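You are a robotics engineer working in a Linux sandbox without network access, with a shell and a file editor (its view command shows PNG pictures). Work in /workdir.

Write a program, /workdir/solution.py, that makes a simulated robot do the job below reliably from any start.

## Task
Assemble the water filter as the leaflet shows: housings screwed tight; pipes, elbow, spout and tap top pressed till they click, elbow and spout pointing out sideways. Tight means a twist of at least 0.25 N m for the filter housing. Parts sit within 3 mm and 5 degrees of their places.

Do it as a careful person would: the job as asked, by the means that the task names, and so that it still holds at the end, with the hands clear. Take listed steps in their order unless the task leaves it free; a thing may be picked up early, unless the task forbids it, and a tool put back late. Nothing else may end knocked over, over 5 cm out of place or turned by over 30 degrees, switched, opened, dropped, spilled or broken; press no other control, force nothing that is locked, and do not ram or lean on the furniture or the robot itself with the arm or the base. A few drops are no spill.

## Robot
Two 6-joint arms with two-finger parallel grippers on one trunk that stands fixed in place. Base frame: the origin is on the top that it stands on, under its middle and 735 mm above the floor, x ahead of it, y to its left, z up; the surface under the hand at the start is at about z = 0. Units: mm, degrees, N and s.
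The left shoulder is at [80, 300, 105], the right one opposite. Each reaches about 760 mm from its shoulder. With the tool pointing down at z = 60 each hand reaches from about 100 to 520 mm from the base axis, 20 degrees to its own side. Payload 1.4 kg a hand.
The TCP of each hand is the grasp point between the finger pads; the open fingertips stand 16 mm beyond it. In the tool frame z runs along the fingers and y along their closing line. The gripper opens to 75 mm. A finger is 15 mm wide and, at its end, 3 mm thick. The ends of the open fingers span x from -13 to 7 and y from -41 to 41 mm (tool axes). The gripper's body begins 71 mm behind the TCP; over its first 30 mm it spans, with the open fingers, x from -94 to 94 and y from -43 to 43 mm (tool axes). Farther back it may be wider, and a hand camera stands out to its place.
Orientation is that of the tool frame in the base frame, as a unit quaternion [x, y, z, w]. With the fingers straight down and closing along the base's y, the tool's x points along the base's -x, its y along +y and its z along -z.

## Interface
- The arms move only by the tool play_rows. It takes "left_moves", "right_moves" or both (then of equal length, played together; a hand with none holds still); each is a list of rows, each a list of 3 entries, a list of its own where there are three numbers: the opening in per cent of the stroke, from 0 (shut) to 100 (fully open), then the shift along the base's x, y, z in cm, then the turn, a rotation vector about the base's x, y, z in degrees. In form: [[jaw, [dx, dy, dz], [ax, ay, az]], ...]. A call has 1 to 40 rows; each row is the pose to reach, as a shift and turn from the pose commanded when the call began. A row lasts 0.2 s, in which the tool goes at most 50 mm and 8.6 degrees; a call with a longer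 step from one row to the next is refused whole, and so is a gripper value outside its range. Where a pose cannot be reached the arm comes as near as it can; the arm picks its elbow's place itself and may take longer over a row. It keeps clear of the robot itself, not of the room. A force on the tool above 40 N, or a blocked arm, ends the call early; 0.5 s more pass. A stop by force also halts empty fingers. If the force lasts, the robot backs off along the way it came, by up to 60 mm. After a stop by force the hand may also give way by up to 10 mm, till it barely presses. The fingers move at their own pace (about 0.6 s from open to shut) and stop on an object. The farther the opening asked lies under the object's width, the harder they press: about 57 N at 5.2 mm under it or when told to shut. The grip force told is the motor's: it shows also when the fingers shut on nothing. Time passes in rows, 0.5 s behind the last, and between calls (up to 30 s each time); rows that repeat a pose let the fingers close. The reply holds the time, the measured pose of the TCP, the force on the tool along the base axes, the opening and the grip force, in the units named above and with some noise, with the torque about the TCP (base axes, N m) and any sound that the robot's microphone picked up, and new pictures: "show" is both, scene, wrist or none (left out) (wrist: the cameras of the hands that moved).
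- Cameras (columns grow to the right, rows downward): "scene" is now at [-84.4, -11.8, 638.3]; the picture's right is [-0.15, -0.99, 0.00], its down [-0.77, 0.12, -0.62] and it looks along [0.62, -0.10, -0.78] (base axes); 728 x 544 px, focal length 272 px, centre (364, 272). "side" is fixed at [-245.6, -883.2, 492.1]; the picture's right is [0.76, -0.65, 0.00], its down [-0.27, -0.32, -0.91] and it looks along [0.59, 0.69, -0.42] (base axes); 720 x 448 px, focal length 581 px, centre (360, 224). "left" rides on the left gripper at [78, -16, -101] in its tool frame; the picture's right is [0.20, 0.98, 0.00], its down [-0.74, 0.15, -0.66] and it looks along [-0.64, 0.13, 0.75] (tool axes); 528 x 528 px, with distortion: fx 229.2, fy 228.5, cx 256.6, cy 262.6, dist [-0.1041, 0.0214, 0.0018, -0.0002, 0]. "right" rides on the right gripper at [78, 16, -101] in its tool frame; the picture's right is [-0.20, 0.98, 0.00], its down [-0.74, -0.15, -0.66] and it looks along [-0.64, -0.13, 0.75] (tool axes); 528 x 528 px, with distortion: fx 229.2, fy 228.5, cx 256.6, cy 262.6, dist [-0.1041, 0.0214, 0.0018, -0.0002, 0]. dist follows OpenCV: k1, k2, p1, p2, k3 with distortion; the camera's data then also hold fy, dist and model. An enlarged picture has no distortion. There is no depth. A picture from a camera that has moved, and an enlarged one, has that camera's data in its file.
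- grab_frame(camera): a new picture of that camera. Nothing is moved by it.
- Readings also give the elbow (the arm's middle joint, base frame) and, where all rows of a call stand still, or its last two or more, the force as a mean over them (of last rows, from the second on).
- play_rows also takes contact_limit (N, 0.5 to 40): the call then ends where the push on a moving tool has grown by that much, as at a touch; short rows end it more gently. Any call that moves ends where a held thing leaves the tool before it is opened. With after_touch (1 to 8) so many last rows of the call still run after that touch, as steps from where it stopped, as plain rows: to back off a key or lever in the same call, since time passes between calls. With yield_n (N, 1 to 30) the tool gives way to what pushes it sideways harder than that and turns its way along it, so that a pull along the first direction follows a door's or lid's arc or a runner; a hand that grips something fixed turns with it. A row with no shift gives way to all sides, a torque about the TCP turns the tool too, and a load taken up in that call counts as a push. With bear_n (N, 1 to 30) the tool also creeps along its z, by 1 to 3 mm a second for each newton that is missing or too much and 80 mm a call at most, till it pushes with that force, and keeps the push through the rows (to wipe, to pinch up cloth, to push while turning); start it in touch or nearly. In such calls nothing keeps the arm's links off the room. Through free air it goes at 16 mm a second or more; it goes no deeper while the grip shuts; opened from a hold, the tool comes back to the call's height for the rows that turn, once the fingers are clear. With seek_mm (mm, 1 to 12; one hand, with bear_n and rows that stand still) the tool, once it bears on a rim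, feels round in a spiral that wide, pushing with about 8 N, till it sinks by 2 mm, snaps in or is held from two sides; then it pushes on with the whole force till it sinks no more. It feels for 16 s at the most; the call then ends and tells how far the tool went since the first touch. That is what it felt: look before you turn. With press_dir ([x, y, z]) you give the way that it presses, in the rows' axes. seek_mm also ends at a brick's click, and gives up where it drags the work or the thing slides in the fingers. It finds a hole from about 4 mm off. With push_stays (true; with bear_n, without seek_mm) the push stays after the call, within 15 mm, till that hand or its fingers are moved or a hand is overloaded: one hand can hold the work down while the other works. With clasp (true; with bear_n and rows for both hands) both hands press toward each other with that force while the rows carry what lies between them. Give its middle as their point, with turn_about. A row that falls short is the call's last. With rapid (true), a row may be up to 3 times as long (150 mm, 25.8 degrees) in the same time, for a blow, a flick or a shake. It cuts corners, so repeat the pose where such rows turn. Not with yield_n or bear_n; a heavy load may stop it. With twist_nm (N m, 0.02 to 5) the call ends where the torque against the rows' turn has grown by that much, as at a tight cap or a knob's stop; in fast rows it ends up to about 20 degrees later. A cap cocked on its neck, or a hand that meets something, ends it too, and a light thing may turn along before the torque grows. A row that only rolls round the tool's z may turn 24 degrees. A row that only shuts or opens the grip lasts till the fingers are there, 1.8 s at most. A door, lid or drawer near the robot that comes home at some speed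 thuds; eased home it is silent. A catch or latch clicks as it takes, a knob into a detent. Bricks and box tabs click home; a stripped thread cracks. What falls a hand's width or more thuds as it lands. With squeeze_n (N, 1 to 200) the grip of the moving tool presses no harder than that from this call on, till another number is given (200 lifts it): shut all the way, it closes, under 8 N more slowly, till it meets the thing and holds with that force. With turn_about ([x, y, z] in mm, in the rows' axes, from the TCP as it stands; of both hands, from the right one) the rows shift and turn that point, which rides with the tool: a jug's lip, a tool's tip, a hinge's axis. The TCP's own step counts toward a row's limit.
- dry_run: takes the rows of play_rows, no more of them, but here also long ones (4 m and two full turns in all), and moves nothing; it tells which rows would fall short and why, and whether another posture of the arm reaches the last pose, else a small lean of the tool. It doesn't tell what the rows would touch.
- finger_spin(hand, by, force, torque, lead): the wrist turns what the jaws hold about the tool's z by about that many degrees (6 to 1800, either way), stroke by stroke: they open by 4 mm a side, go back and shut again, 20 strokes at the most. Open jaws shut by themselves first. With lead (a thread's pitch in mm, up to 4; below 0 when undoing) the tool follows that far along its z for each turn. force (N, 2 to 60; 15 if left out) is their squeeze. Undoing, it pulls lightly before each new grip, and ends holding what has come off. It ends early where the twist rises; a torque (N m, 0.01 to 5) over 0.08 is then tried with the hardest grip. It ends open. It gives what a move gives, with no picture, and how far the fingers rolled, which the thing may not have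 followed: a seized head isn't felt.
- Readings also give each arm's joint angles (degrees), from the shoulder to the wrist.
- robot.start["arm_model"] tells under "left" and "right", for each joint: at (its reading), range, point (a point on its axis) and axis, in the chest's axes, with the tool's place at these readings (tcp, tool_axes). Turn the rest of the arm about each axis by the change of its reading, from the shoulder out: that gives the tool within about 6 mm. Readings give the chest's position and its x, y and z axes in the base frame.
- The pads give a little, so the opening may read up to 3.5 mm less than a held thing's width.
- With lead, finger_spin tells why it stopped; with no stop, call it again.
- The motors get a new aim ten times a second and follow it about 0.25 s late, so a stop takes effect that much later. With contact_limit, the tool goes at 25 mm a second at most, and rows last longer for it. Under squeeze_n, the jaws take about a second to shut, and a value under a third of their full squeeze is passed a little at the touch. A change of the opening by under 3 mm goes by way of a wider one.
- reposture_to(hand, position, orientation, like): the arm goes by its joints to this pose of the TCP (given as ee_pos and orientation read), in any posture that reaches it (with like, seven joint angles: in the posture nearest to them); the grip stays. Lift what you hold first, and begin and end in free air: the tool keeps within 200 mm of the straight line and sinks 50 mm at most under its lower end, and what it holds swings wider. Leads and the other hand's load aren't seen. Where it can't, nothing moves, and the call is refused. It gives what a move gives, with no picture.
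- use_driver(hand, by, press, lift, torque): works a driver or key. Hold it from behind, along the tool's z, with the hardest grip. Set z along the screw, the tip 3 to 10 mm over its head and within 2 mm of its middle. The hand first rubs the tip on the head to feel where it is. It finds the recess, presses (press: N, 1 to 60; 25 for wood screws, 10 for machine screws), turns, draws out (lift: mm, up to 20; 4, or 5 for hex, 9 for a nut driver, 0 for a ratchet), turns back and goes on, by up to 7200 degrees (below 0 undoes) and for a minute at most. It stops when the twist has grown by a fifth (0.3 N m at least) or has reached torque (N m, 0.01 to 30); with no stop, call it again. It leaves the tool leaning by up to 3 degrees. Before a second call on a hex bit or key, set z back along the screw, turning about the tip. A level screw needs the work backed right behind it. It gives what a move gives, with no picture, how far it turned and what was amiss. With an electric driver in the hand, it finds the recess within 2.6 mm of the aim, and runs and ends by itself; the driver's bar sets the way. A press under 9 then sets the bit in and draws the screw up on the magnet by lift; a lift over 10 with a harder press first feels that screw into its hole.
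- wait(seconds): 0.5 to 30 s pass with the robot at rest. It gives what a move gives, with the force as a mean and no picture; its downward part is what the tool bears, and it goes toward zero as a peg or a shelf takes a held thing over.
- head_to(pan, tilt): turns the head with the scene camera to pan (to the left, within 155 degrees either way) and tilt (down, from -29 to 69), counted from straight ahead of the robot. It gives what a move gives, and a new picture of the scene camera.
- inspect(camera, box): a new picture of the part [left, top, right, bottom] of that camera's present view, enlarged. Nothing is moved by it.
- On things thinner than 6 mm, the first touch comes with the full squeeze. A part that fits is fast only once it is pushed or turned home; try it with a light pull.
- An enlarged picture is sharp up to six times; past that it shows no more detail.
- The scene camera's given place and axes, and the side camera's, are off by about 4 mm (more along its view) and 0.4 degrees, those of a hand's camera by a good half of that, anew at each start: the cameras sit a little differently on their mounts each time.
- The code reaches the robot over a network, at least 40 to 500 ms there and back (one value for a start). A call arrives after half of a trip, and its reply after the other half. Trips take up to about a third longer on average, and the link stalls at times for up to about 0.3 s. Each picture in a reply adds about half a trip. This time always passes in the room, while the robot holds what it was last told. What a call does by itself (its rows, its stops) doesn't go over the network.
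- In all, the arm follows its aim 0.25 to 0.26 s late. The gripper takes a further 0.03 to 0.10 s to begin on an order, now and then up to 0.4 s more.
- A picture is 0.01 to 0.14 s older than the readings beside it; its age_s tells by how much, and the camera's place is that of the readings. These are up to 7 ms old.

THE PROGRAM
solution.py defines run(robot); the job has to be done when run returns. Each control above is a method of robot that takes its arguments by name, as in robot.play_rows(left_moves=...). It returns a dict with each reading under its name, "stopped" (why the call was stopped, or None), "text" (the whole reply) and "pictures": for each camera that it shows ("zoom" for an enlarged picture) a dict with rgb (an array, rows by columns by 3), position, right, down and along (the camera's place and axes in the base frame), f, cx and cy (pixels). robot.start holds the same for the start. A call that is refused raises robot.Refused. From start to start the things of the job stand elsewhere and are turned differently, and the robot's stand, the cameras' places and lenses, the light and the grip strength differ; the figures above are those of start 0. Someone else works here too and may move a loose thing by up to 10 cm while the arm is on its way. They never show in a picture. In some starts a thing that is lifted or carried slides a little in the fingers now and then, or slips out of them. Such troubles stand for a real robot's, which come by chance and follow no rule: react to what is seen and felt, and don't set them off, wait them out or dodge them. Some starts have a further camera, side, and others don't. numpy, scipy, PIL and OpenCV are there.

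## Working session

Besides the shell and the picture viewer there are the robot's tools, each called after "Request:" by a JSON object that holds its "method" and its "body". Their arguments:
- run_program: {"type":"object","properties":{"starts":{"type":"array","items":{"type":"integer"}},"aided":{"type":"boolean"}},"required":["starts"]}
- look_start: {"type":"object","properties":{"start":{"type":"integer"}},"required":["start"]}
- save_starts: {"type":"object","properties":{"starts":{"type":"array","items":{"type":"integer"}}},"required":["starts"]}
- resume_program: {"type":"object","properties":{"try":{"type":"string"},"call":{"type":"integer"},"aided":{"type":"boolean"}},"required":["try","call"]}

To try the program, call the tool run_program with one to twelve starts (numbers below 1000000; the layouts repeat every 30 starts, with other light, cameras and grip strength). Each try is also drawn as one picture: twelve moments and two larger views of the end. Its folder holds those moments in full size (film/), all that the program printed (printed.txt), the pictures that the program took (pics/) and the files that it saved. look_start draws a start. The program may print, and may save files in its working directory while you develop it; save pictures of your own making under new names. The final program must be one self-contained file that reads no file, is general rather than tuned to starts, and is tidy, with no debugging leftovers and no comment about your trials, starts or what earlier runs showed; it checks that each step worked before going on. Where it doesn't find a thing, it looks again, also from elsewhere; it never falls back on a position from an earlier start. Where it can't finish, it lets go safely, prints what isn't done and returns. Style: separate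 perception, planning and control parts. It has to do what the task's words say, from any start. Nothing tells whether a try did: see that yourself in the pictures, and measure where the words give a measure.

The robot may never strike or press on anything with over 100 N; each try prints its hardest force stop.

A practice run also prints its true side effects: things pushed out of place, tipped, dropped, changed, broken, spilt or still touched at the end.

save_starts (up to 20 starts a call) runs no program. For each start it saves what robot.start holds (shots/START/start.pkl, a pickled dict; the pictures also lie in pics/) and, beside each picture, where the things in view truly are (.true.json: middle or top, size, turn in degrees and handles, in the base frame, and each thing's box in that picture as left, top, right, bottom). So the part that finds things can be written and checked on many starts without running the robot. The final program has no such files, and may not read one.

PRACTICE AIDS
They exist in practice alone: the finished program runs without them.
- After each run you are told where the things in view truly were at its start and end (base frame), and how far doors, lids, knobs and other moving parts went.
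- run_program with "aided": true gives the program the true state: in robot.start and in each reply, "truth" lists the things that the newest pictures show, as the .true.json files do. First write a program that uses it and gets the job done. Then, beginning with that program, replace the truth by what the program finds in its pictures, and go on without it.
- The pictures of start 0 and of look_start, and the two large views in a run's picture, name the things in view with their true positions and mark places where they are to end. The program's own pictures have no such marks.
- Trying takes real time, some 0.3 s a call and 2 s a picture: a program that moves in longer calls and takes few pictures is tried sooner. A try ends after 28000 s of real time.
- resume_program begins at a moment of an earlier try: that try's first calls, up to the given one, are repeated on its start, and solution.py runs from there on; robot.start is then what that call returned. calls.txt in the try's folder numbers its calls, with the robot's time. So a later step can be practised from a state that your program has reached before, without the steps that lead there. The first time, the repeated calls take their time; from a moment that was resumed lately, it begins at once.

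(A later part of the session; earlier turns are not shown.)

```bash
cd /workdir && cat src/s80_eyes.py
```

```text
from s70_arm import *  #DEV

# ======================================================================================
# PERCEPTION AT WORK: takes the pictures and keeps the world and the calibration up to date.
# ======================================================================================

# How far a part may lie from where it is thought to be in the fingers: along and about the tool's axes.
KNOWN_GRIP = ((0.6, 0.3, 0.6), (0.7, 1.5, 0.7))
FRESH_GRIP = ((2.0, 1.5, 2.0), (2.5, 4.0, 2.5))
SLIPPED_GRIP = ((5.0, 1.5, 5.0), (5.0, 8.0, 5.0))


def nudged_onto_edges(view, shape, T, screens, span):
    """A pose shifted across the line of sight, by up to span millimetres, to where its outline fits best."""
    middle = apply(T, shape.middle)
    while view.pixel_size(middle) < span / 22:
        view = view.halved()
    size = view.pixel_size(middle)
    steps = np.arange(-int(span / size) - 1, int(span / size) + 2)
    shifts = np.array(list(itertools.product(steps, steps)))
    scores = Outline(view, shape, T, screens).search(shifts, view.edge_maps(2)) - 0.05 * (norm(shifts) * size / span) ** 2
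    turning = view.T[:3, :3] @ np.cross(EZ, np.r_[shifts[scores.argmax()] / view.f, 0.0])
    return small_moves(np.r_[0, 0, 0, turning / DEG], view.eye) @ T


def slipped_poses(view, kind, frame, grip):
    """The likeliest poses of a part that has swung or slid between the pads."""
    view = view.halved()
    maps, shifts = view.edge_maps(2), np.array(list(itertools.product((-3, 0, 3), range(-6, 7, 3))))
    tried = []
    for swing, x, z in itertools.product(np.arange(-96, 97, 12) * DEG, (-9.0, 0.0, 9.0), (-9.0, 0.0, 9.0)):
        for spin in (0.0,) if kind.is_round else (-25 * DEG, 0.0, 25 * DEG):
            T = frame @ shift(x, 0.0, z + 8.0) @ turn(1, swing) @ shift(z=-8.0) @ grip @ turn(2, spin)
            outline = Outline(view, kind.shape, T, (), 7.0)
            tried.append((outline.search(shifts, maps).max() * min(1.0, outline.share / 0.4), T))
    tried.sort(key=lambda entry: -entry[0])
    return [nudged_onto_edges(view, kind.shape, T, (), 5.0) for _, T in tried[:4]]


class Eyes:
    def __init__(self, robot, arms, calibration):
        self.robot, self.arms, self.calibration = robot, arms, calibration
        self.world, self.white, self.head, self.correction = None, np.ones(3), None, np.eye(4)
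        self.lenses = {hand: View(robot.start["pictures"][hand]) for hand in HANDS}
        self.lens_mounts = {hand: inverse(pose_from_reading(robot.start, hand)) @ self.lenses[hand].told for hand in HANDS}

    def arm_screens(self, hands=HANDS):
        return [arm_solid(hand, self.arms[hand].q) for hand in hands]

    def finger_screens(self, arm):
        tool = arm.tool
        return [finger.moved(tool) for finger in finger_screens(round(arm.width))]

    def close_screens(self, arm):
        """An arm as it truly stands, with its fingers in detail."""
        kinematics = arm.kinematics()
        return [arm_solid(arm.hand, arm.q + kinematics.offsets).subset(slice(-1)).moved(kinematics.footing)] + self.finger_screens(arm)

    def scene_view(self, picture):
        view = View(picture, self.white)
        view.T, view.screens = self.correction @ view.told, self.arm_screens()
        return view

    def scene_zoom(self, corners):
        pixels = self.head.project(corners)
        low, high = pixels.min(0).clip(0, self.head.size - 40), pixels.max(0).clip(40, self.head.size)
        return self.scene_view(self.robot.inspect(camera="scene", box=[int(v) for v in (*low, *high)])["pictures"]["zoom"])

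    def scene_tiles(self, board):
        """Enlarged views that cover the table."""
        tile = np.array(list(itertools.product((-150, 150), (-185, 185), (0, 50))))
        return [self.scene_zoom(tile + (board[0, 3] + x, board[1, 3] + y, 0)) for y in (470, 157, -157, -470) for x in (-125, 130)]

    def first_survey(self, tilt):
        """Turns the head to the board for good, and measures the board; returns views of the table."""
        board = rough_board(View(self.robot.head_to(pan=0.0, tilt=tilt)["pictures"]["scene"]))
        picture = self.robot.head_to(pan=math.degrees(math.atan2(board[1, 3], 640.0)), tilt=tilt)["pictures"]["scene"]
        self.white = white_balance(View(picture), board)
        self.head = self.scene_view(picture)
        tiles = self.scene_tiles(board)
        board, self.correction = measure_board(tiles, board)
        for view in tiles + [self.head]:
            view.T = self.correction @ view.told
        self.world = World(board)
        return tiles

    def survey(self, tiles=None, on_base=False):
        """Looks the whole table over: finds the base, drops the parts that have gone, adds those that are missing."""
        world = self.world
        if tiles is None:
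            self.head = self.scene_view(self.robot.grab_frame(camera="scene")["pictures"]["scene"])
            tiles = self.scene_tiles(world.board)
        if world.base is None or quality([Outline(v, BASE, world.base, world.screens(base=False)) for v in tiles], 3.0)[0] < 0.4:
            base = find_base(self.head, tiles, world)
            if base is None:
                raise Trouble("the base is not to be seen")
            world.set_base(base)
            self.calibration.loosen_base(2.0, 0.4)
        for part in world.loose():
            views = best_views(tiles, part.middle, part.kind.shape.reach, 1)
            screens = world.screens([part])
            if views and part.doubt != UNCLEAR and Outline(views[0], part.kind.shape, part.T, screens).share > 0.5:
                T = nudged_onto_edges(views[0], part.kind.shape, part.T, screens, 4.0)
                if quality([Outline(views[0], part.kind.shape, T, screens)], 2.0)[0] < FAINT * part.kind.sure:
                    world.parts.remove(part)
        Finder(tiles, world).add_missing()
        if on_base:
            Finder(tiles, world, on_base).add_missing((world.base[:3, 3], 200.0))
        log("   tiles", [show("survey", v, [Outline(v, p.kind.shape, p.T, world.screens([p]), 6) for p in world.standing()]) for v in tiles][0])  #DEV
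        log("survey", [f"{p.kind.name[:4]}{p.middle.round().astype(int).tolist()}{getattr(p, 'share', 0):.2f}".replace(" ", "") for p in world.loose()], "missing", [k.name for k in missing_parts(world)])  #DEV

    def wrist_view(self, arm, point=None, radius=0.0):
        """A picture from the hand: all of it, or enlarged round a point."""
        hand, lens = arm.hand, self.lenses[arm.hand]
        if point is None:
            reply = self.robot.grab_frame(camera=hand)
        else:
            lens.T = arm.camera_frame @ self.lens_mounts[hand]
            half = np.clip(radius / lens.pixel_size(point), 70.0, lens.size.min() / 2 - 1)
            centre = lens.project(point).clip(half, lens.size - half)
            reply = self.robot.inspect(camera=hand, box=[int(v) for v in (*(centre - half), *(centre + half))])
        if hand + "_ee_pos" in reply:
            arm.note(reply)
        view = View(reply["pictures"][hand if point is None else "zoom"], self.white)
        self.calibration.move_on(hand, arm.q)
        self.place(view, arm)
        return view

    def place(self, view, arm):
        self.calibration.place_view(view, arm.hand, arm.posture)
        view.screens = self.finger_screens(arm) + self.arm_screens([other(arm.hand)])

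    def sight(self, arm, view, shape, T, screens, own_spread=None, start=None, least=0.35, size_error=0.0):
        """Fits a thing that is expected at T, and learns from it. Returns its pose, or None if it does not fit."""
        centred = pose(position=shape.middle)
        expected = T @ centred
        slopes, firmness = self.calibration.expect(arm.hand, arm.posture, expected[:3, 3], own_spread)
        doubt = math.sqrt(np.linalg.eigvalsh(np.linalg.inv(firmness)[:3, :3]).max())
        if start is None:
            start = nudged_onto_edges(view, shape, T, screens, np.clip(3.0 * doubt, 5.0, 45.0))
        outlines_at = lambda M: [Outline(view, shape, M @ inverse(centred), screens)]
        widths = (8.0, 5.0, 3.0, 2.0, 1.3, 1.0) if doubt > 4.0 else (4.0, 2.5, 1.5, 1.0)
        seen, gained = fit_pose(start @ centred, outlines_at, expected, firmness, widths,
                                depth_blur(view, expected[:3, 3], size_error))
        share, surprise = quality(outlines_at(seen))[0], difference(seen, expected)
        log("   sight", share, "chi", round(surprise @ firmness @ surprise), surprise[:3], surprise[3:] / DEG, show(f"sight {share:.2f}", view, outlines_at(seen)))  #DEV
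        if share < least or surprise @ firmness @ surprise > 60.0:
            return None
        before = view.T
        base_step = self.calibration.learn(slopes, firmness, surprise, gained)
        self.world.set_base(nudged(self.world.base @ pose(position=BASE.middle), base_step) @ pose(position=-BASE.middle))
        self.place(view, arm)
        return view.T @ inverse(before) @ seen @ inverse(centred)

    def sight_base(self, arm, view, more_screens=()):
        """Returns whether the base is seen, be it some way off where it was, as far as it is in view at all."""
        screens = self.world.screens(base=False) + list(more_screens)
        if Outline(view, BASE, self.world.base, screens).lengths().sum() < 60.0:
            return True
        if self.sight(arm, view, BASE, self.world.base, screens) is not None:
            return True
        covariance = self.calibration.covariance.copy()
        self.calibration.loosen_base((10.0, 10.0, 1.0), (0.5, 0.5, 3.0))
        if self.sight(arm, view, BASE, self.world.base, screens, least=0.5) is not None:
            return True
        self.calibration.covariance = covariance
        return False

    def sight_fixture(self, arm, view, on_base, more_screens=()):
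        """Returns whether the base is seen, or else the holders on the board."""
        if on_base:
            return self.sight_base(arm, view, more_screens)
        world = self.world
        screens = world.fixture_screens(on_base) + list(more_screens)
        seen = self.sight(arm, view, SOCKET_HOLDERS, world.board, screens, spread((2.5, 2.5, 1.0), (0.3, 0.3, 0.4)))
        world.holders = world.holders if seen is None else seen
        return seen is not None

    def sight_part(self, arm, part):
        """Looks at a loose part from close by. Returns how clearly it shows (1 and more is clear, 0 not at all),
        and its pose as the hand sees it; None if too much of it is hidden."""
        kind, world, socket = part.kind, self.world, self.world.socket_under(part)
        view = self.wrist_view(arm, part.middle, 1.15 * kind.shape.reach + (24.0 if socket is None else 55.0))
        on_base, screens = world.over_base(part.middle), world.screens([part])
        if Outline(view, kind.shape, part.T, screens).share < 0.4:
            log("   hidden", show("hidden", view, [Outline(view, kind.shape, part.T, screens)]))  #DEV
            return None
        if socket is not None:
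            local = inverse(world.fixture(on_base)) @ socket
            self.sight_fixture(arm, view, on_base)
            socket = world.fixture(on_base) @ local
        small = coarsened(view, 0.42)
        resting = Resting(small, kind, world, [part])
        if socket is None:
            T, share, evidence = resting.fit(nudged_onto_edges(small, kind.shape, part.T, screens, 12.0), 8.0, ((5.0, 3.0), (2.0, 1.0)))
        else:
            T, share, evidence = resting.socketed(socket, np.array([-15, 0, 15]))
        fits = Finder([small], world, on_base).candidates(kind, 2, (apply(part.T, search_shape(kind).middle), 22.0), [part])
        log("   look", "prior", share, evidence, [f[1:] for f in fits])  #DEV
        fits += [(T, share, evidence + 0.15 * abs(evidence) + 2.0)] * bool(share > FAINT * kind.sure)
        if not fits:
            log("   not there", resting.shows_colour(part.T), show("not there", view, [Outline(view, kind.shape, part.T, screens)]))  #DEV
            return 0.1 * resting.shows_colour(part.T), part.T
        T, share, _ = fit = max(fits, key=lambda fit: fit[2])
        if world.socket_under(Part(kind, T)) is None:
            T = self.refined(arm, view, kind, resting.levelled(fit)[0], screens)
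        else:  #DEV
            log("   socketed", show(f"socketed {share:.2f}", view, [Outline(view, kind.shape, T, screens)]))  #DEV
        return share / kind.sure, min(T @ kind.equals(SPINS * 3), key=lambda C: norm(difference(C, part.T)[3:]))

    def refined(self, arm, view, kind, T, screens):
        """A resting part's pose from the full picture; the level of the table tells about the arm too."""
        lowest = apply(T, kind.corners)[apply(T, kind.corners)[:, 2].argmin()]
        sunk = 0.7 if abs(lowest[2] - self.world.floor(lowest)) < 1.0 else 2.5
        tilt = 0.7 if sunk < 1.0 and kind.apart(kind.levelled(T), T)[1] < 1.0 * DEG else 5.0
        seen = self.sight(arm, view, kind.shape, T, screens, spread((8.0, 8.0, sunk), (tilt, tilt, 5.0)), T, FAINT * kind.sure,
                          0.025 if kind.colour == CHROME else 0.008)
        return T if seen is None else seen

    def sight_held(self, arm, view, kind, grip, looseness):
        """Fits the part in the fingers. grip: its pose in the camera's frame as last known.
        Returns the new one (the same while other things hide the part), or None if the part is not there."""
        shape, frame, screens = kind.shape, arm.camera_frame, self.world.screens()
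        pivot, T = inverse(grip) @ shift(z=8.0), frame @ grip
        outlines_at = lambda M: [Outline(view, shape, M @ inverse(pivot), screens)]
        if outlines_at(T @ pivot)[0].share < 0.4 * Outline(view, shape, T).share:
            return grip

        def fitted(start, expected, looseness, handicap):
            firmness = information(*looseness, frame[:3, :3])
            M = fit_pose(start @ pivot, outlines_at, expected @ pivot, firmness, (6.0, 4.0, 2.5, 1.5, 1.0))[0]
            return quality(outlines_at(M), max(1.5, 0.3 / view.pixel_size(M[:3, 3])))[0] - handicap, M @ inverse(pivot)

        fits = [fitted(start, T, looseness, 0.0) for start in (T, nudged_onto_edges(view, shape, T, (), 3.0 * max(looseness[0])))]
        if max(share for share, _ in fits) < 0.85 * kind.sure:
            fits += [fitted(start, T, SLIPPED_GRIP, 0.06) for start in (T, nudged_onto_edges(view, shape, T, (), 8.0))]
        if max(share for share, _ in fits) < 0.75 * kind.sure:
            fits += [fitted(start, start, SLIPPED_GRIP, 0.12) for start in slipped_poses(view, kind, frame, grip)]
        if len(fits) > 2: log("   slipped?", [f[0] for f in fits])  #DEV
        share, seen = max(fits, key=lambda fit: fit[0])
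        d = difference(inverse(frame) @ seen @ pivot, grip @ pivot); log("   held", share, d[:3], d[3:] / DEG, show(f"held {share:.2f}", view, [Outline(view, shape, seen, screens)]))  #DEV
        return inverse(frame) @ seen if share > 0.42 * kind.sure else None

    def align(self, view, on_base, point, more_screens):
        """Shifts a view till the base, or else the board's holders, appear round a point where they are thought to be.
        Returns whether they are seen."""
        shape, T = BASE if on_base else SOCKET_HOLDERS, self.world.fixture(on_base)
        screens, centre = self.world.fixture_screens(on_base) + list(more_screens), pose(position=point)
        outlines_at = lambda M: [Outline(view, shape, M @ inverse(centre) @ T, screens)]
        start = nudged_onto_edges(view, shape, T, screens, 14.0) @ inverse(T) @ centre
        seen = fit_pose(start, outlines_at, centre, information(6.0, 0.5), (5.0, 3.0, 2.0, 1.3, 1.0))[0]
        share, evidence = quality(outlines_at(seen))
        log("   aligned", share, evidence, difference(seen, centre)[:3], difference(seen, centre)[3:] / DEG)  #DEV
        view.T = centre @ inverse(seen) @ view.T
        return share > 0.42 and evidence > 12.0

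    def sight_held_twice(self, arm, views, kind, grip):
        """Fits the part in the fingers to the hand's own view and to one from another side.
        Returns its pose in the camera's frame, or None if the second view does not show it."""
        shape, frame, screens = kind.shape, arm.camera_frame, self.world.screens()
        T, pivot = frame @ grip, inverse(grip) @ shift(z=8.0)
        outlines_at = lambda M: [Outline(view, shape, M @ inverse(pivot), screens) for view in views]
        depth, firmness = unit(T[:3, 3] - views[0].eye), information((3.5, 1.5, 3.5), (3.0, 5.0, 3.0), frame[:3, :3])
        fits = [fit_pose(lifted(T, away * depth) @ pivot, outlines_at, T @ pivot, firmness, (4.0, 2.5, 1.5, 1.0, 1.0))[0]
                for away in (0.0, 2.0, -2.0, 4.5, -4.5)]
        seen = max(fits, key=lambda M: quality(outlines_at(M))[1])
        own, second = (quality([outline])[0] for outline in outlines_at(seen))
        N = seen @ inverse(pivot); d = difference(N, T); log("   TWICE", kind.name[:5], own, second, "along", d[:3] @ depth, self.world.base[:3, :3].T @ d[:3], self.world.base[:3, :3].T @ d[3:] / DEG, show(f"second {second:.2f}", views[1], [outlines_at(seen)[1], Outline(views[1], BASE, self.world.base, self.world.screens(base=False), 9)]))  #DEV
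        return inverse(frame) @ seen @ inverse(pivot) if min(own, second) > 0.62 * kind.sure else None

    def sight_near(self, view, part, shift_mm, turn_deg, start=None, screens=()):
        """Fits a part close to where it is thought to be. Returns the share of its outline seen, and its pose."""
        shape, screens = part.kind.shape, self.world.screens([part]) + list(screens)
        centred = pose(position=shape.middle)
        outlines_at = lambda M: [Outline(view, shape, M @ inverse(centred), screens)]
        M = fit_pose((part.T if start is None else start) @ centred, outlines_at, part.T @ centred,
                     information(shift_mm, turn_deg), (5.0, 3.0, 2.0, 1.3, 1.0))[0]
        return quality(outlines_at(M))[0], M @ inverse(centred)

    def turned_by(self, view, part):
        """By what angle a part that is fast in its socket points beside where it should; None if it is not seen."""
        share, T = max((self.sight_near(view, part, (0.5, 0.5, 0.8), (0.7, 0.7, 20.0), part.T @ turn(2, angle * DEG))
                        for angle in (0.0, -6.0, 6.0, -15.0, 15.0, -28.0, 28.0)), key=lambda fit: fit[0])
        outline = Outline(view, part.kind.shape, T, self.world.screens([part]))
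        log("  TURNED", part.kind.name, share, outline.share, difference(T, part.T)[2], difference(T, part.T)[5] / DEG, show("turned", view, [outline]))  #DEV
        return difference(T, part.T)[5] if share > 0.8 * part.kind.sure and outline.share > 0.6 else None

    def sits_well(self, arm, part):
        """Whether a part that has been let go is seen in its place, and the pose in which it is seen best, if any."""
        kind = part.kind
        view = self.wrist_view(arm, part.middle, max(kind.shape.reach + 15.0, 75.0))
        self.sight_base(arm, view)
        home_share, home = self.sight_near(view, part, (kind.play, kind.play, 0.6), (0.6, 0.6, 1.5))
        share, seen = max((self.sight_near(view, part, 4.0, 4.0, lifted(part.T, rise * EZ)) for rise in (0.0, 4.0, 9.0, kind.entry)),
                          key=lambda fit: fit[0])
        zs, zT = self.sight_near(view, part, (0.3, 0.3, 4.0), (0.3, 0.3, 3.0), seen)  #DEV
        off = lambda T: np.r_[self.world.base[:3, :3].T @ (apply(T, kind.shape.middle) - part.middle), kind.apart(T, part.T)[1] / DEG]  #DEV
        log("  SITS", kind.name[:5], home_share, off(home), "free", share, off(seen), "z", zs, off(zT)[2:], show("home", view, [Outline(view, kind.shape, home, self.world.screens([part]))]))  #DEV
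        distance, angle = kind.apart(home, part.T)
        well = home_share > max(0.6 * kind.sure, share - 0.08) and distance < 1.7 + 1.4 * kind.play and angle < 4.0 * DEG
        return well, seen if share > FAINT * kind.sure else None
```

Request:
{"method": "run_program", "body": {"starts": [10,11,12,13,14,15,16,17,18,19,1,4], "aided": true}}

```text
start 10: the program ran to its end; ended at 1747 s after 904 calls; force stops 0; side effects: none; picture: runs/019_start10/film.png
truly, at the start (base frame, mm): filter base middle [350.0, 102.0, 43.0], turned -90.0 degrees; red seal ring middle [270.0, -123.0, 23.0], turned -90.0 degrees; white sediment cartridge middle [183.0, 396.0, 50.0], turned -153.0 degrees; grey top guide middle [545.0, 459.0, 24.0], turned 153.0 degrees; red seal ring middle [270.0, -208.0, 23.0], turned -90.0 degrees; black carbon cartridge middle [222.0, 228.0, 62.0], turned 153.0 degrees; grey top guide middle [263.0, 452.0, 24.0], turned 83.0 degrees; red seal ring middle [270.0, -293.0, 23.0], turned -90.0 degrees; orange resin cartridge middle [414.0, 310.0, 62.0], turned -18.0 degrees; grey top guide middle [518.0, 352.0, 24.0], turned 165.0 degrees; chrome trim ring middle [373.0, -265.0, 18.0], turned -146.0 degrees; filter housing middle [463.0, 497.0, 72.0], turned -94.0 degrees; filter housing middle [183.0, 510.0, 60.0], turned 100.0 degrees; filter housing middle [282.0, 547.0, 72.0], turned 168.0 degrees; blue link pipe middle [453.0, -115.0, 30.0], turned -10.0 degrees; blue link pipe middle [381.0, -383.0, 7.0], turned 68.0 degrees
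truly, at the end (base frame, mm): filter base middle [352.0, 103.0, 43.0], turned -91.0 degrees; red seal ring middle [377.0, 42.0, 49.0], turned -45.0 degrees; white sediment cartridge middle [380.0, 212.0, 97.0], turned 158.0 degrees; grey top guide middle [378.0, 43.0, 149.0], turned 73.0 degrees; red seal ring middle [380.0, 213.0, 49.0], turned -121.0 degrees; black carbon cartridge middle [379.0, 128.0, 97.0], turned 93.0 degrees; grey top guide middle [380.0, 212.0, 149.0], turned 85.0 degrees; red seal ring middle [380.0, 127.0, 49.0], turned -104.0 degrees; orange resin cartridge middle [378.0, 43.0, 97.0], turned -64.0 degrees; chrome trim ring middle [381.0, -33.0, 53.0], turned 19.0 degrees; filter housing middle [378.0, 42.0, 111.0], turned -131.0 degrees; filter housing middle [379.0, 127.0, 111.0], turned 90.0 degrees; filter housing middle [380.0, 212.0, 111.0], turned 76.0 degrees; blue link pipe middle [308.0, 171.0, 65.0], turned 90.0 degrees; blue link pipe middle [307.0, 86.0, 65.0], turned -91.0 degrees; green inlet elbow middle [310.0, 252.0, 66.0], turned -93.0 degrees
failed [16] last 17

start 11: the program ran to its end; ended at 1988 s after 900 calls; force stops 0; side effects: none; picture: runs/019_start11/film.png
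truly, at the start (base frame, mm): filter base middle [350.0, 2.0, 43.0], turned -90.0 degrees; red seal ring middle [270.0, -223.0, 23.0], turned -90.0 degrees; white sediment cartridge middle [462.0, 76.0, 62.0], turned -17.0 degrees; grey top guide middle [508.0, 277.0, 24.0], turned -167.0 degrees; red seal ring middle [270.0, -308.0, 23.0], turned -90.0 degrees; black carbon cartridge middle [394.0, 241.0, 62.0], turned -78.0 degrees; grey top guide middle [221.0, 416.0, 24.0], turned -23.0 degrees; red seal ring middle [270.0, -393.0, 23.0], turned -90.0 degrees; orange resin cartridge middle [169.0, 140.0, 18.0], turned 92.0 degrees; grey top guide middle [243.0, 250.0, 24.0], turned 76.0 degrees; chrome trim ring middle [458.0, 7.0, 18.0], turned -5.0 degrees; filter housing middle [182.0, 348.0, 60.0], turned -164.0 degrees; filter housing middle [370.0, 388.0, 72.0], turned -95.0 degrees; filter housing middle [529.0, 87.0, 72.0], turned -171.0 degrees; blue link pipe middle [191.0, -87.0, 18.0], turned -36.0 degrees; blue link pipe middle [201.0, -287.0, 18.0], turned -77.0 degrees
truly, at the end (base frame, mm): filter base middle [351.0, 4.0, 43.0], turned -90.0 degrees; red seal ring middle [377.0, 113.0, 49.0], turned -45.0 degrees; white sediment cartridge middle [378.0, 114.0, 97.0], turned -92.0 degrees; grey top guide middle [377.0, -57.0, 149.0], turned 145.0 degrees; red seal ring middle [378.0, -56.0, 49.0], turned 74.0 degrees; black carbon cartridge middle [378.0, 29.0, 97.0], turned -122.0 degrees; grey top guide middle [377.0, 28.0, 149.0], turned -44.0 degrees; red seal ring middle [378.0, 30.0, 49.0], turned -30.0 degrees; orange resin cartridge middle [378.0, -56.0, 97.0], turned 47.0 degrees; chrome trim ring middle [381.0, -130.0, 53.0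], turned -3.0 degrees; filter housing middle [378.0, -56.0, 111.0], turned 102.0 degrees; filter housing middle [377.0, 114.0, 111.0], turned 167.0 degrees; filter housing middle [377.0, 29.0, 111.0], turned -126.0 degrees; blue link pipe middle [306.0, 71.0, 65.0], turned -89.0 degrees; blue link pipe middle [307.0, -14.0, 65.0], turned 92.0 degrees; green inlet elbow middle [306.0, 153.0, 66.0], turned -89.0 degrees
failed [16] last 17

start 12: the program ran to its end; ended at 2449 s after 1240 calls; force stops 0; side effects: none; picture: runs/019_start12/film.png
truly, at the start (base frame, mm): filter base middle [358.0, -87.0, 43.0], turned -90.0 degrees; red seal ring middle [277.0, -312.0, 23.0], turned -90.0 degrees; white sediment cartridge middle [516.0, 272.0, 62.0], turned -82.0 degrees; grey top guide middle [232.0, 223.0, 24.0], turned -63.0 degrees; red seal ring middle [277.0, -397.0, 23.0], turned -90.0 degrees; black carbon cartridge middle [551.0, 205.0, 62.0], turned 44.0 degrees; grey top guide middle [207.0, 347.0, 12.0], turned -160.0 degrees; red seal ring middle [277.0, -482.0, 23.0], turned -90.0 degrees; orange resin cartridge middle [497.0, 70.0, 62.0], turned 111.0 degrees; grey top guide middle [197.0, -83.0, 16.0], turned 76.0 degrees; chrome trim ring middle [490.0, -594.0, 6.0], turned 170.0 degrees; filter housing middle [537.0, 345.0, 72.0], turned -134.0 degrees; filter housing middle [365.0, 233.0, 72.0], turned -2.0 degrees; filter housing middle [381.0, 330.0, 72.0], turned 0.0 degrees; blue link pipe middle [206.0, -175.0, 12.0], turned -134.0 degrees; blue link pipe middle [267.0, -560.0, 18.0], turned -54.0 degrees
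truly, at the end (base frame, mm): filter base middle [358.0, -88.0, 43.0], turned -90.0 degrees; red seal ring middle [386.0, 22.0, 50.0], turned -31.0 degrees; white sediment cartridge middle [385.0, 22.0, 97.0], turned 172.0 degrees; grey top guide middle [385.0, 21.0, 149.0], turned -110.0 degrees; red seal ring middle [385.0, -63.0, 49.0], turned 60.0 degrees; black carbon cartridge middle [385.0, -63.0, 97.0], turned 12.0 degrees; grey top guide middle [385.0, -63.0, 149.0], turned 167.0 degrees; red seal ring middle [384.0, -148.0, 50.0], turned 60.0 degrees; orange resin cartridge middle [385.0, -148.0, 97.0], turned 79.0 degrees; chrome trim ring middle [388.0, -223.0, 53.0], turned -147.0 degrees; filter housing middle [384.0, -148.0, 111.0], turned -162.0 degrees; filter housing middle [385.0, 22.0, 111.0], turned -55.0 degrees; filter housing middle [385.0, -63.0, 111.0], turned -19.0 degrees; blue link pipe middle [314.0, -20.0, 65.0], turned 89.0 degrees; blue link pipe middle [314.0, -105.0, 65.0], turned 89.0 degrees; green inlet elbow middle [315.0, 62.0, 66.0], turned -91.0 degrees
failed [16] last 17

start 13: the program ran to its end; ended at 2056 s after 923 calls; force stops 0; side effects: none; picture: runs/019_start13/film.png
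truly, at the start (base frame, mm): filter base middle [350.0, 2.0, 43.0], turned -90.0 degrees; red seal ring middle [270.0, -223.0, 23.0], turned -90.0 degrees; white sediment cartridge middle [474.0, 6.0, 62.0], turned 171.0 degrees; grey top guide middle [202.0, 256.0, 12.0], turned 53.0 degrees; red seal ring middle [270.0, -308.0, 23.0], turned -90.0 degrees; black carbon cartridge middle [164.0, 0.0, 18.0], turned 86.0 degrees; grey top guide middle [185.0, 53.0, 12.0], turned -112.0 degrees; red seal ring middle [270.0, -393.0, 23.0], turned -90.0 degrees; orange resin cartridge middle [527.0, 317.0, 62.0], turned -106.0 degrees; grey top guide middle [229.0, 378.0, 24.0], turned -13.0 degrees; chrome trim ring middle [213.0, -119.0, 15.0], turned 65.0 degrees; filter housing middle [263.0, 485.0, 60.0], turned -49.0 degrees; filter housing middle [359.0, 360.0, 72.0], turned 47.0 degrees; filter housing middle [391.0, 488.0, 60.0], turned -72.0 degrees; blue link pipe middle [203.0, -192.0, 18.0], turned 85.0 degrees; blue link pipe middle [424.0, -324.0, 30.0], turned -98.0 degrees
truly, at the end (base frame, mm): filter base middle [350.0, 3.0, 43.0], turned -90.0 degrees; red seal ring middle [376.0, 112.0, 50.0], turned 30.0 degrees; white sediment cartridge middle [377.0, 113.0, 97.0], turned -116.0 degrees; grey top guide middle [376.0, 27.0, 149.0], turned -5.0 degrees; red seal ring middle [377.0, 29.0, 49.0], turned -76.0 degrees; black carbon cartridge middle [376.0, 28.0, 97.0], turned 121.0 degrees; grey top guide middle [378.0, -57.0, 149.0], turned 162.0 degrees; red seal ring middle [378.0, -57.0, 49.0], turned -30.0 degrees; orange resin cartridge middle [378.0, -57.0, 97.0], turned 166.0 degrees; grey top guide middle [377.0, 113.0, 149.0],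 turned -119.0 degrees; chrome trim ring middle [381.0, -132.0, 53.0], turned -81.0 degrees; filter housing middle [377.0, 28.0, 111.0], turned -68.0 degrees; filter housing middle [376.0, 113.0, 111.0], turned 58.0 degrees; filter housing middle [378.0, -57.0, 111.0], turned -92.0 degrees; blue link pipe middle [306.0, 70.0, 65.0], turned 91.0 degrees; blue link pipe middle [306.0, -15.0, 65.0], turned -88.0 degrees
failed [] last 17

start 14: the program ran to its end; ended at 1866 s after 844 calls; force stops 0; side effects: none; picture: runs/019_start14/film.png
truly, at the start (base frame, mm): filter base middle [350.0, -98.0, 43.0], turned -90.0 degrees; red seal ring middle [270.0, -323.0, 23.0], turned -90.0 degrees; white sediment cartridge middle [183.0, 282.0, 50.0], turned 155.0 degrees; grey top guide middle [437.0, 313.0, 24.0], turned 69.0 degrees; red seal ring middle [270.0, -408.0, 23.0], turned -90.0 degrees; black carbon cartridge middle [310.0, 315.0, 62.0], turned 60.0 degrees; grey top guide middle [404.0, 160.0, 24.0], turned 13.0 degrees; red seal ring middle [270.0, -493.0, 23.0], turned -90.0 degrees; orange resin cartridge middle [279.0, 395.0, 50.0], turned -93.0 degrees; grey top guide middle [200.0, 203.0, 12.0], turned 139.0 degrees; chrome trim ring middle [498.0, -603.0, 6.0], turned -135.0 degrees; filter housing middle [509.0, 40.0, 72.0], turned 156.0 degrees; filter housing middle [183.0, 50.0, 60.0], turned -154.0 degrees; filter housing middle [534.0, 207.0, 72.0], turned 73.0 degrees; blue link pipe middle [465.0, -205.0, 30.0], turned -98.0 degrees; blue link pipe middle [496.0, -336.0, 30.0], turned 104.0 degrees
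truly, at the end (base frame, mm): filter base middle [350.0, -97.0, 43.0], turned -90.0 degrees; red seal ring middle [376.0, -73.0, 49.0], turned -105.0 degrees; white sediment cartridge middle [377.0, 13.0, 97.0], turned 93.0 degrees; grey top guide middle [377.0, 13.0, 149.0], turned 3.0 degrees; red seal ring middle [377.0, -157.0, 49.0], turned -165.0 degrees; black carbon cartridge middle [377.0, -73.0, 97.0], turned 30.0 degrees; grey top guide middle [377.0, -73.0, 149.0], turned -33.0 degrees; red seal ring middle [376.0, 12.0, 50.0], turned -45.0 degrees; orange resin cartridge middle [377.0, -157.0, 97.0], turned -165.0 degrees; grey top guide middle [377.0, -157.0, 149.0], turned 65.0 degrees; chrome trim ring middle [380.0, -232.0, 53.0], turned -75.0 degrees; filter housing middle [377.0, -72.0, 111.0], turned 75.0 degrees; filter housing middle [376.0, 13.0, 111.0], turned -70.0 degrees; filter housing middle [377.0, -157.0, 111.0], turned 23.0 degrees; blue link pipe middle [306.0, -115.0, 65.0], turned 89.0 degrees; blue link pipe middle [306.0, -30.0, 65.0], turned 89.0 degrees
failed [] last 17

start 15: the program ran to its end; ended at 2683 s after 1290 calls; force stops 0; side effects: none; picture: runs/019_start15/film.png
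truly, at the start (base frame, mm): filter base middle [544.0, 95.0, 43.0], turned 179.0 degrees; red seal ring middle [270.0, -223.0, 23.0], turned -90.0 degrees; white sediment cartridge middle [247.0, 37.0, 62.0], turned 62.0 degrees; grey top guide middle [377.0, 475.0, 12.0], turned 81.0 degrees; red seal ring middle [270.0, -308.0, 23.0], turned -90.0 degrees; black carbon cartridge middle [300.0, 385.0, 62.0], turned -12.0 degrees; red seal ring middle [270.0, -393.0, 23.0], turned -90.0 degrees; orange resin cartridge middle [310.0, 160.0, 62.0], turned 10.0 degrees; grey top guide middle [540.0, 289.0, 24.0], turned -151.0 degrees; chrome trim ring middle [168.0, -269.0, 6.0], turned -168.0 degrees; filter housing middle [219.0, 531.0, 28.0], turned -162.0 degrees; filter housing middle [445.0, 312.0, 72.0], turned -90.0 degrees; filter housing middle [518.0, 221.0, 72.0], turned 3.0 degrees; blue link pipe middle [401.0, -94.0, 30.0], turned -29.0 degrees; blue link pipe middle [328.0, 17.0, 30.0], turned 0.0 degrees; green inlet elbow middle [487.0, -403.0, 19.0], turned -125.0 degrees
truly, at the end (base frame, mm): filter base middle [543.0, 96.0, 43.0], turned 180.0 degrees; red seal ring middle [653.0, 67.0, 50.0], turned -76.0 degrees; white sediment cartridge middle [652.0, 68.0, 97.0], turned 61.0 degrees; grey top guide middle [569.0, 69.0, 149.0], turned -22.0 degrees; red seal ring middle [568.0, 67.0, 50.0], turned -47.0 degrees; black carbon cartridge middle [569.0, 69.0, 97.0], turned -37.0 degrees; red seal ring middle [483.0, 69.0, 50.0], turned 26.0 degrees; orange resin cartridge middle [483.0, 70.0, 97.0], turned -33.0 degrees; grey top guide middle [483.0, 70.0, 149.0], turned -169.0 degrees; chrome trim ring middle [168.0, -269.0, 6.0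], turned -168.0 degrees; filter housing middle [483.0, 69.0, 111.0], turned 5.0 degrees; filter housing middle [568.0, 68.0, 121.0], turned -139.0 degrees; filter housing middle [653.0, 68.0, 115.0], turned -34.0 degrees; blue link pipe middle [526.0, 140.0, 65.0], turned 0.0 degrees; blue link pipe middle [611.0, 139.0, 65.0], turned 1.0 degrees; green inlet elbow middle [163.0, 47.0, 7.0], turned 180.0 degrees
failed [9, 10, 14] last 14

start 16: the program ran to its end; ended at 2066 s after 1165 calls; force stops 0; side effects: none; picture: runs/019_start16/film.png
truly, at the start (base frame, mm): filter base middle [350.0, 52.0, 43.0], turned -90.0 degrees; red seal ring middle [270.0, -173.0, 23.0], turned -90.0 degrees; white sediment cartridge middle [161.0, 320.0, 18.0], turned -79.0 degrees; grey top guide middle [458.0, 266.0, 24.0], turned 163.0 degrees; red seal ring middle [270.0, -258.0, 23.0], turned -90.0 degrees; black carbon cartridge middle [173.0, 258.0, 50.0], turned 96.0 degrees; grey top guide middle [440.0, 538.0, 12.0], turned -74.0 degrees; red seal ring middle [270.0, -343.0, 23.0], turned -90.0 degrees; orange resin cartridge middle [529.0, 216.0, 62.0], turned -122.0 degrees; grey top guide middle [236.0, 523.0, 16.0], turned -3.0 degrees; chrome trim ring middle [181.0, -225.0, 6.0], turned -100.0 degrees; filter housing middle [303.0, 589.0, 28.0], turned -178.0 degrees; filter housing middle [433.0, 436.0, 72.0], turned -60.0 degrees; filter housing middle [132.0, 79.0, 28.0], turned -86.0 degrees; blue link pipe middle [411.0, -253.0, 30.0], turned -176.0 degrees; blue link pipe middle [195.0, -358.0, 18.0], turned 171.0 degrees
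truly, at the end (base frame, mm): filter base middle [349.0, 52.0, 43.0], turned -90.0 degrees; red seal ring middle [375.0, 77.0, 49.0], turned -75.0 degrees; white sediment cartridge middle [376.0, 162.0, 97.0], turned -122.0 degrees; grey top guide middle [376.0, 162.0, 149.0], turned 137.0 degrees; red seal ring middle [376.0, -8.0, 49.0], turned -50.0 degrees; black carbon cartridge middle [376.0, 78.0, 97.0], turned 49.0 degrees; grey top guide middle [376.0, 78.0, 149.0], turned -153.0 degrees; red seal ring middle [376.0, 163.0, 49.0], turned 60.0 degrees; orange resin cartridge middle [376.0, -8.0, 97.0], turned -167.0 degrees; grey top guide middle [376.0, -8.0, 149.0], turned -62.0 degrees; chrome trim ring middle [379.0, -83.0, 53.0], turned 95.0 degrees; filter housing middle [376.0, -8.0, 111.0], turned 149.0 degrees; filter housing middle [376.0, 162.0, 111.0], turned -108.0 degrees; filter housing middle [376.0, 77.0, 111.0], turned 6.0 degrees; blue link pipe middle [305.0, 120.0, 65.0], turned -92.0 degrees; blue link pipe middle [305.0, 35.0, 65.0], turned -90.0 degrees
failed [16] last 17

start 17: the program ran to its end; ended at 2350 s after 1195 calls; force stops 0; side effects: none; picture: runs/019_start17/film.png
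truly, at the start (base frame, mm): filter base middle [263.0, -126.0, 40.0], turned -176.0 degrees; red seal ring middle [270.0, -423.0, 23.0], turned -90.0 degrees; white sediment cartridge middle [198.0, 246.0, 50.0], turned -153.0 degrees; grey top guide middle [380.0, 264.0, 11.0], turned -52.0 degrees; red seal ring middle [270.0, -508.0, 23.0], turned -90.0 degrees; black carbon cartridge middle [409.0, 69.0, 62.0], turned 57.0 degrees; grey top guide middle [508.0, 133.0, 24.0], turned -161.0 degrees; red seal ring middle [270.0, -593.0, 23.0], turned -90.0 degrees; orange resin cartridge middle [184.0, 62.0, 50.0], turned 112.0 degrees; grey top guide middle [170.0, 145.0, 12.0], turned -172.0 degrees; chrome trim ring middle [142.0, -397.0, 6.0], turned 42.0 degrees; filter housing middle [397.0, 176.0, 72.0], turned 17.0 degrees; filter housing middle [541.0, 213.0, 72.0], turned -19.0 degrees; filter housing middle [539.0, 62.0, 72.0], turned -62.0 degrees; blue link pipe middle [417.0, -683.0, 18.0], turned -140.0 degrees; blue link pipe middle [180.0, -256.0, 18.0], turned 104.0 degrees
truly, at the end (base frame, mm): filter base middle [258.0, -128.0, 40.0], turned -179.0 degrees; red seal ring middle [367.0, -151.0, 49.0], turned -14.0 degrees; white sediment cartridge middle [367.0, -152.0, 97.0], turned 89.0 degrees; grey top guide middle [190.0, 1.0, 16.0], turned -90.0 degrees; red seal ring middle [283.0, -155.0, 48.0], turned -104.0 degrees; black carbon cartridge middle [282.0, -153.0, 95.0], turned -2.0 degrees; grey top guide middle [365.0, -153.0, 148.0], turned 127.0 degrees; red seal ring middle [198.0, -156.0, 46.0], turned -59.0 degrees; orange resin cartridge middle [197.0, -156.0, 94.0], turned 128.0 degrees; grey top guide middle [281.0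, -154.0, 147.0], turned -178.0 degrees; chrome trim ring middle [142.0, -397.0, 6.0], turned 42.0 degrees; filter housing middle [367.0, -152.0, 111.0], turned -64.0 degrees; filter housing middle [197.0, -156.0, 108.0], turned -176.0 degrees; filter housing middle [282.0, -154.0, 110.0], turned -53.0 degrees; blue link pipe middle [324.0, -82.0, 64.0], turned -179.0 degrees; blue link pipe middle [239.0, -84.0, 62.0], turned 3.0 degrees
failed [8, 15] last 17

start 18: the program ran to its end; ended at 2166 s after 1027 calls; force stops 0; side effects: none; picture: runs/019_start18/film.png
truly, at the start (base frame, mm): filter base middle [374.0, 13.0, 43.0], turned -89.0 degrees; red seal ring middle [270.0, -223.0, 23.0], turned -90.0 degrees; white sediment cartridge middle [194.0, 510.0, 18.0], turned 3.0 degrees; grey top guide middle [324.0, 406.0, 24.0], turned 151.0 degrees; red seal ring middle [270.0, -308.0, 23.0], turned -90.0 degrees; black carbon cartridge middle [545.0, 112.0, 62.0], turned 83.0 degrees; grey top guide middle [171.0, 93.0, 12.0], turned -4.0 degrees; red seal ring middle [270.0, -393.0, 23.0], turned -90.0 degrees; orange resin cartridge middle [199.0, 228.0, 50.0], turned 41.0 degrees; grey top guide middle [265.0, 79.0, 24.0], turned 113.0 degrees; chrome trim ring middle [450.0, -279.0, 18.0], turned 71.0 degrees; filter housing middle [458.0, 451.0, 72.0], turned -49.0 degrees; filter housing middle [461.0, 236.0, 72.0], turned 26.0 degrees; filter housing middle [174.0, 365.0, 60.0], turned 168.0 degrees; blue link pipe middle [181.0, -242.0, 18.0], turned 157.0 degrees; blue link pipe middle [177.0, -373.0, 18.0], turned -40.0 degrees
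truly, at the end (base frame, mm): filter base middle [374.0, 14.0, 43.0], turned -89.0 degrees; red seal ring middle [400.0, 38.0, 49.0], turned -44.0 degrees; white sediment cartridge middle [399.0, 124.0, 97.0], turned 140.0 degrees; red seal ring middle [402.0, -47.0, 49.0], turned -44.0 degrees; black carbon cartridge middle [401.0, 39.0, 97.0], turned 57.0 degrees; red seal ring middle [398.0, 124.0, 49.0], turned -44.0 degrees; orange resin cartridge middle [402.0, -46.0, 97.0], turned -22.0 degrees; grey top guide middle [401.0, 39.0, 149.0], turned 72.0 degrees; chrome trim ring middle [406.0, -121.0, 53.0], turned 87.0 degrees; filter housing middle [400.0, 39.0, 111.0], turned -77.0 degrees; filter housing middle [399.0, 124.0, 111.0], turned -13.0 degrees; filter housing middle [402.0, -46.0, 111.0], turned 75.0 degrees; blue link pipe middle [329.0, 81.0, 65.0], turned -90.0 degrees; blue link pipe middle [330.0, -4.0, 65.0], turned 90.0 degrees; green inlet elbow middle [327.0, 162.0, 66.0], turned -89.0 degrees; chrome spout middle [223.0, 1.0, 16.0], turned -142.0 degrees
failed [16] last 17

start 19: the program ran to its end; ended at 2147 s after 949 calls; force stops 0; side effects: none; picture: runs/019_start19/film.png
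truly, at the start (base frame, mm): filter base middle [350.0, -48.0, 43.0], turned -90.0 degrees; red seal ring middle [270.0, -273.0, 23.0], turned -90.0 degrees; white sediment cartridge middle [358.0, 304.0, 62.0], turned -130.0 degrees; grey top guide middle [201.0, 324.0, 16.0], turned -90.0 degrees; red seal ring middle [270.0, -358.0, 23.0], turned -90.0 degrees; black carbon cartridge middle [433.0, 258.0, 62.0], turned 92.0 degrees; grey top guide middle [539.0, 231.0, 24.0], turned 113.0 degrees; red seal ring middle [270.0, -443.0, 23.0], turned -90.0 degrees; orange resin cartridge middle [168.0, 47.0, 18.0], turned -89.0 degrees; grey top guide middle [301.0, 453.0, 12.0], turned -162.0 degrees; chrome trim ring middle [445.0, -383.0, 18.0], turned -90.0 degrees; filter housing middle [330.0, 194.0, 72.0], turned -44.0 degrees; filter housing middle [529.0, 368.0, 72.0], turned -116.0 degrees; filter housing middle [542.0, -16.0, 72.0], turned -139.0 degrees; blue link pipe middle [174.0, -340.0, 18.0], turned 42.0 degrees; blue link pipe middle [210.0, -187.0, 14.0], turned -1.0 degrees
truly, at the end (base frame, mm): filter base middle [350.0, -48.0, 43.0], turned -90.0 degrees; red seal ring middle [377.0, -107.0, 49.0], turned -120.0 degrees; white sediment cartridge middle [377.0, 62.0, 97.0], turned -159.0 degrees; grey top guide middle [376.0, -23.0, 149.0], turned 120.0 degrees; red seal ring middle [376.0, -23.0, 49.0], turned 10.0 degrees; black carbon cartridge middle [377.0, -23.0, 97.0], turned -11.0 degrees; red seal ring middle [378.0, 62.0, 49.0], turned 131.0 degrees; orange resin cartridge middle [377.0, -108.0, 97.0], turned 134.0 degrees; grey top guide middle [376.0, -107.0, 149.0], turned -93.0 degrees; chrome trim ring middle [380.0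, -183.0, 53.0], turned -120.0 degrees; filter housing middle [377.0, 62.0, 111.0], turned -82.0 degrees; filter housing middle [377.0, -23.0, 111.0], turned -140.0 degrees; filter housing middle [377.0, -108.0, 111.0], turned 172.0 degrees; blue link pipe middle [306.0, 20.0, 65.0], turned -90.0 degrees; blue link pipe middle [306.0, -65.0, 65.0], turned -89.0 degrees; green inlet elbow middle [306.0, 101.0, 66.0], turned -90.0 degrees
failed [16] last 17

start 1: the program ran to its end; ended at 2207 s after 1120 calls; force stops 0; side effects: none; picture: runs/019_start1/film.png
truly, at the start (base frame, mm): filter base middle [350.0, 102.0, 43.0], turned -90.0 degrees; red seal ring middle [270.0, -123.0, 23.0], turned -90.0 degrees; white sediment cartridge middle [231.0, 523.0, 62.0], turned 135.0 degrees; grey top guide middle [222.0, 321.0, 24.0], turned 90.0 degrees; red seal ring middle [270.0, -208.0, 23.0], turned -90.0 degrees; black carbon cartridge middle [524.0, 209.0, 62.0], turned -4.0 degrees; grey top guide middle [176.0, 217.0, 12.0], turned 104.0 degrees; red seal ring middle [270.0, -293.0, 23.0], turned -90.0 degrees; orange resin cartridge middle [196.0, 439.0, 50.0], turned -143.0 degrees; grey top guide middle [397.0, 493.0, 24.0], turned 118.0 degrees; chrome trim ring middle [481.0, 28.0, 18.0], turned 151.0 degrees; filter housing middle [407.0, 591.0, 60.0], turned 45.0 degrees; filter housing middle [505.0, 515.0, 72.0], turned -100.0 degrees; filter housing middle [513.0, 278.0, 72.0], turned -77.0 degrees; blue link pipe middle [191.0, 171.0, 18.0], turned -131.0 degrees; blue link pipe middle [332.0, -150.0, 24.0], turned 17.0 degrees
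truly, at the end (base frame, mm): filter base middle [349.0, 103.0, 43.0], turned -90.0 degrees; red seal ring middle [376.0, 43.0, 49.0], turned 75.0 degrees; white sediment cartridge middle [376.0, 213.0, 97.0], turned 97.0 degrees; grey top guide middle [376.0, 213.0, 149.0], turned 45.0 degrees; red seal ring middle [376.0, 128.0, 49.0], turned -140.0 degrees; black carbon cartridge middle [377.0, 128.0, 97.0], turned -84.0 degrees; grey top guide middle [376.0, 128.0, 149.0], turned 99.0 degrees; red seal ring middle [377.0, 213.0, 49.0], turned -108.0 degrees; orange resin cartridge middle [377.0, 43.0, 97.0], turned -156.0 degrees; chrome trim ring middle [379.0, -32.0, 53.0], turned -179.0 degrees; filter housing middle [376.0, 213.0, 111.0], turned -49.0 degrees; filter housing middle [377.0, 43.0, 111.0], turned -133.0 degrees; filter housing middle [376.0, 128.0, 111.0], turned -78.0 degrees; blue link pipe middle [305.0, 171.0, 65.0], turned -90.0 degrees; blue link pipe middle [305.0, 86.0, 65.0], turned -92.0 degrees; green inlet elbow middle [305.0, 252.0, 66.0], turned -90.0 degrees
failed [16] last 17

start 4: the program ran to its end; ended at 2676 s after 1240 calls; force stops 0; side effects: none; picture: runs/019_start4/film.png
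truly, at the start (base frame, mm): filter base middle [350.0, -98.0, 43.0], turned -90.0 degrees; red seal ring middle [270.0, -323.0, 23.0], turned -90.0 degrees; white sediment cartridge middle [191.0, 316.0, 50.0], turned 174.0 degrees; grey top guide middle [329.0, 369.0, 11.0], turned 21.0 degrees; red seal ring middle [270.0, -408.0, 23.0], turned -90.0 degrees; black carbon cartridge middle [470.0, -172.0, 62.0], turned -138.0 degrees; grey top guide middle [167.0, 94.0, 12.0], turned 3.0 degrees; red seal ring middle [270.0, -499.0, 37.0], turned -91.0 degrees; orange resin cartridge middle [151.0, 171.0, 18.0], turned -88.0 degrees; grey top guide middle [254.0, 325.0, 23.0], turned -126.0 degrees; chrome trim ring middle [371.0, -554.0, 16.0], turned 102.0 degrees; filter housing middle [504.0, 271.0, 72.0], turned -167.0 degrees; filter housing middle [512.0, 22.0, 72.0], turned 51.0 degrees; filter housing middle [436.0, 169.0, 72.0], turned -54.0 degrees; blue link pipe middle [494.0, -524.0, 30.0], turned -72.0 degrees; blue link pipe middle [267.0, -588.0, 18.0], turned 170.0 degrees
truly, at the end (base frame, mm): filter base middle [350.0, -97.0, 43.0], turned -90.0 degrees; red seal ring middle [375.0, 13.0, 49.0], turned -135.0 degrees; white sediment cartridge middle [377.0, 13.0, 97.0], turned 129.0 degrees; grey top guide middle [377.0, -72.0, 149.0], turned -110.0 degrees; red seal ring middle [376.0, -72.0, 49.0], turned -90.0 degrees; black carbon cartridge middle [377.0, -71.0, 97.0], turned -168.0 degrees; grey top guide middle [378.0, -157.0, 149.0], turned -92.0 degrees; red seal ring middle [378.0, -158.0, 50.0], turned 87.0 degrees; orange resin cartridge middle [378.0, -157.0, 97.0], turned 47.0 degrees; grey top guide middle [377.0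, 13.0, 149.0], turned 125.0 degrees; chrome trim ring middle [380.0, -232.0, 53.0], turned -63.0 degrees; filter housing middle [376.0, 13.0, 111.0], turned 139.0 degrees; filter housing middle [377.0, -72.0, 111.0], turned -15.0 degrees; filter housing middle [377.0, -157.0, 120.0], turned 170.0 degrees; blue link pipe middle [306.0, -115.0, 65.0], turned -88.0 degrees; blue link pipe middle [306.0, -30.0, 65.0], turned -90.0 degrees
failed [11, 16] last 16
```

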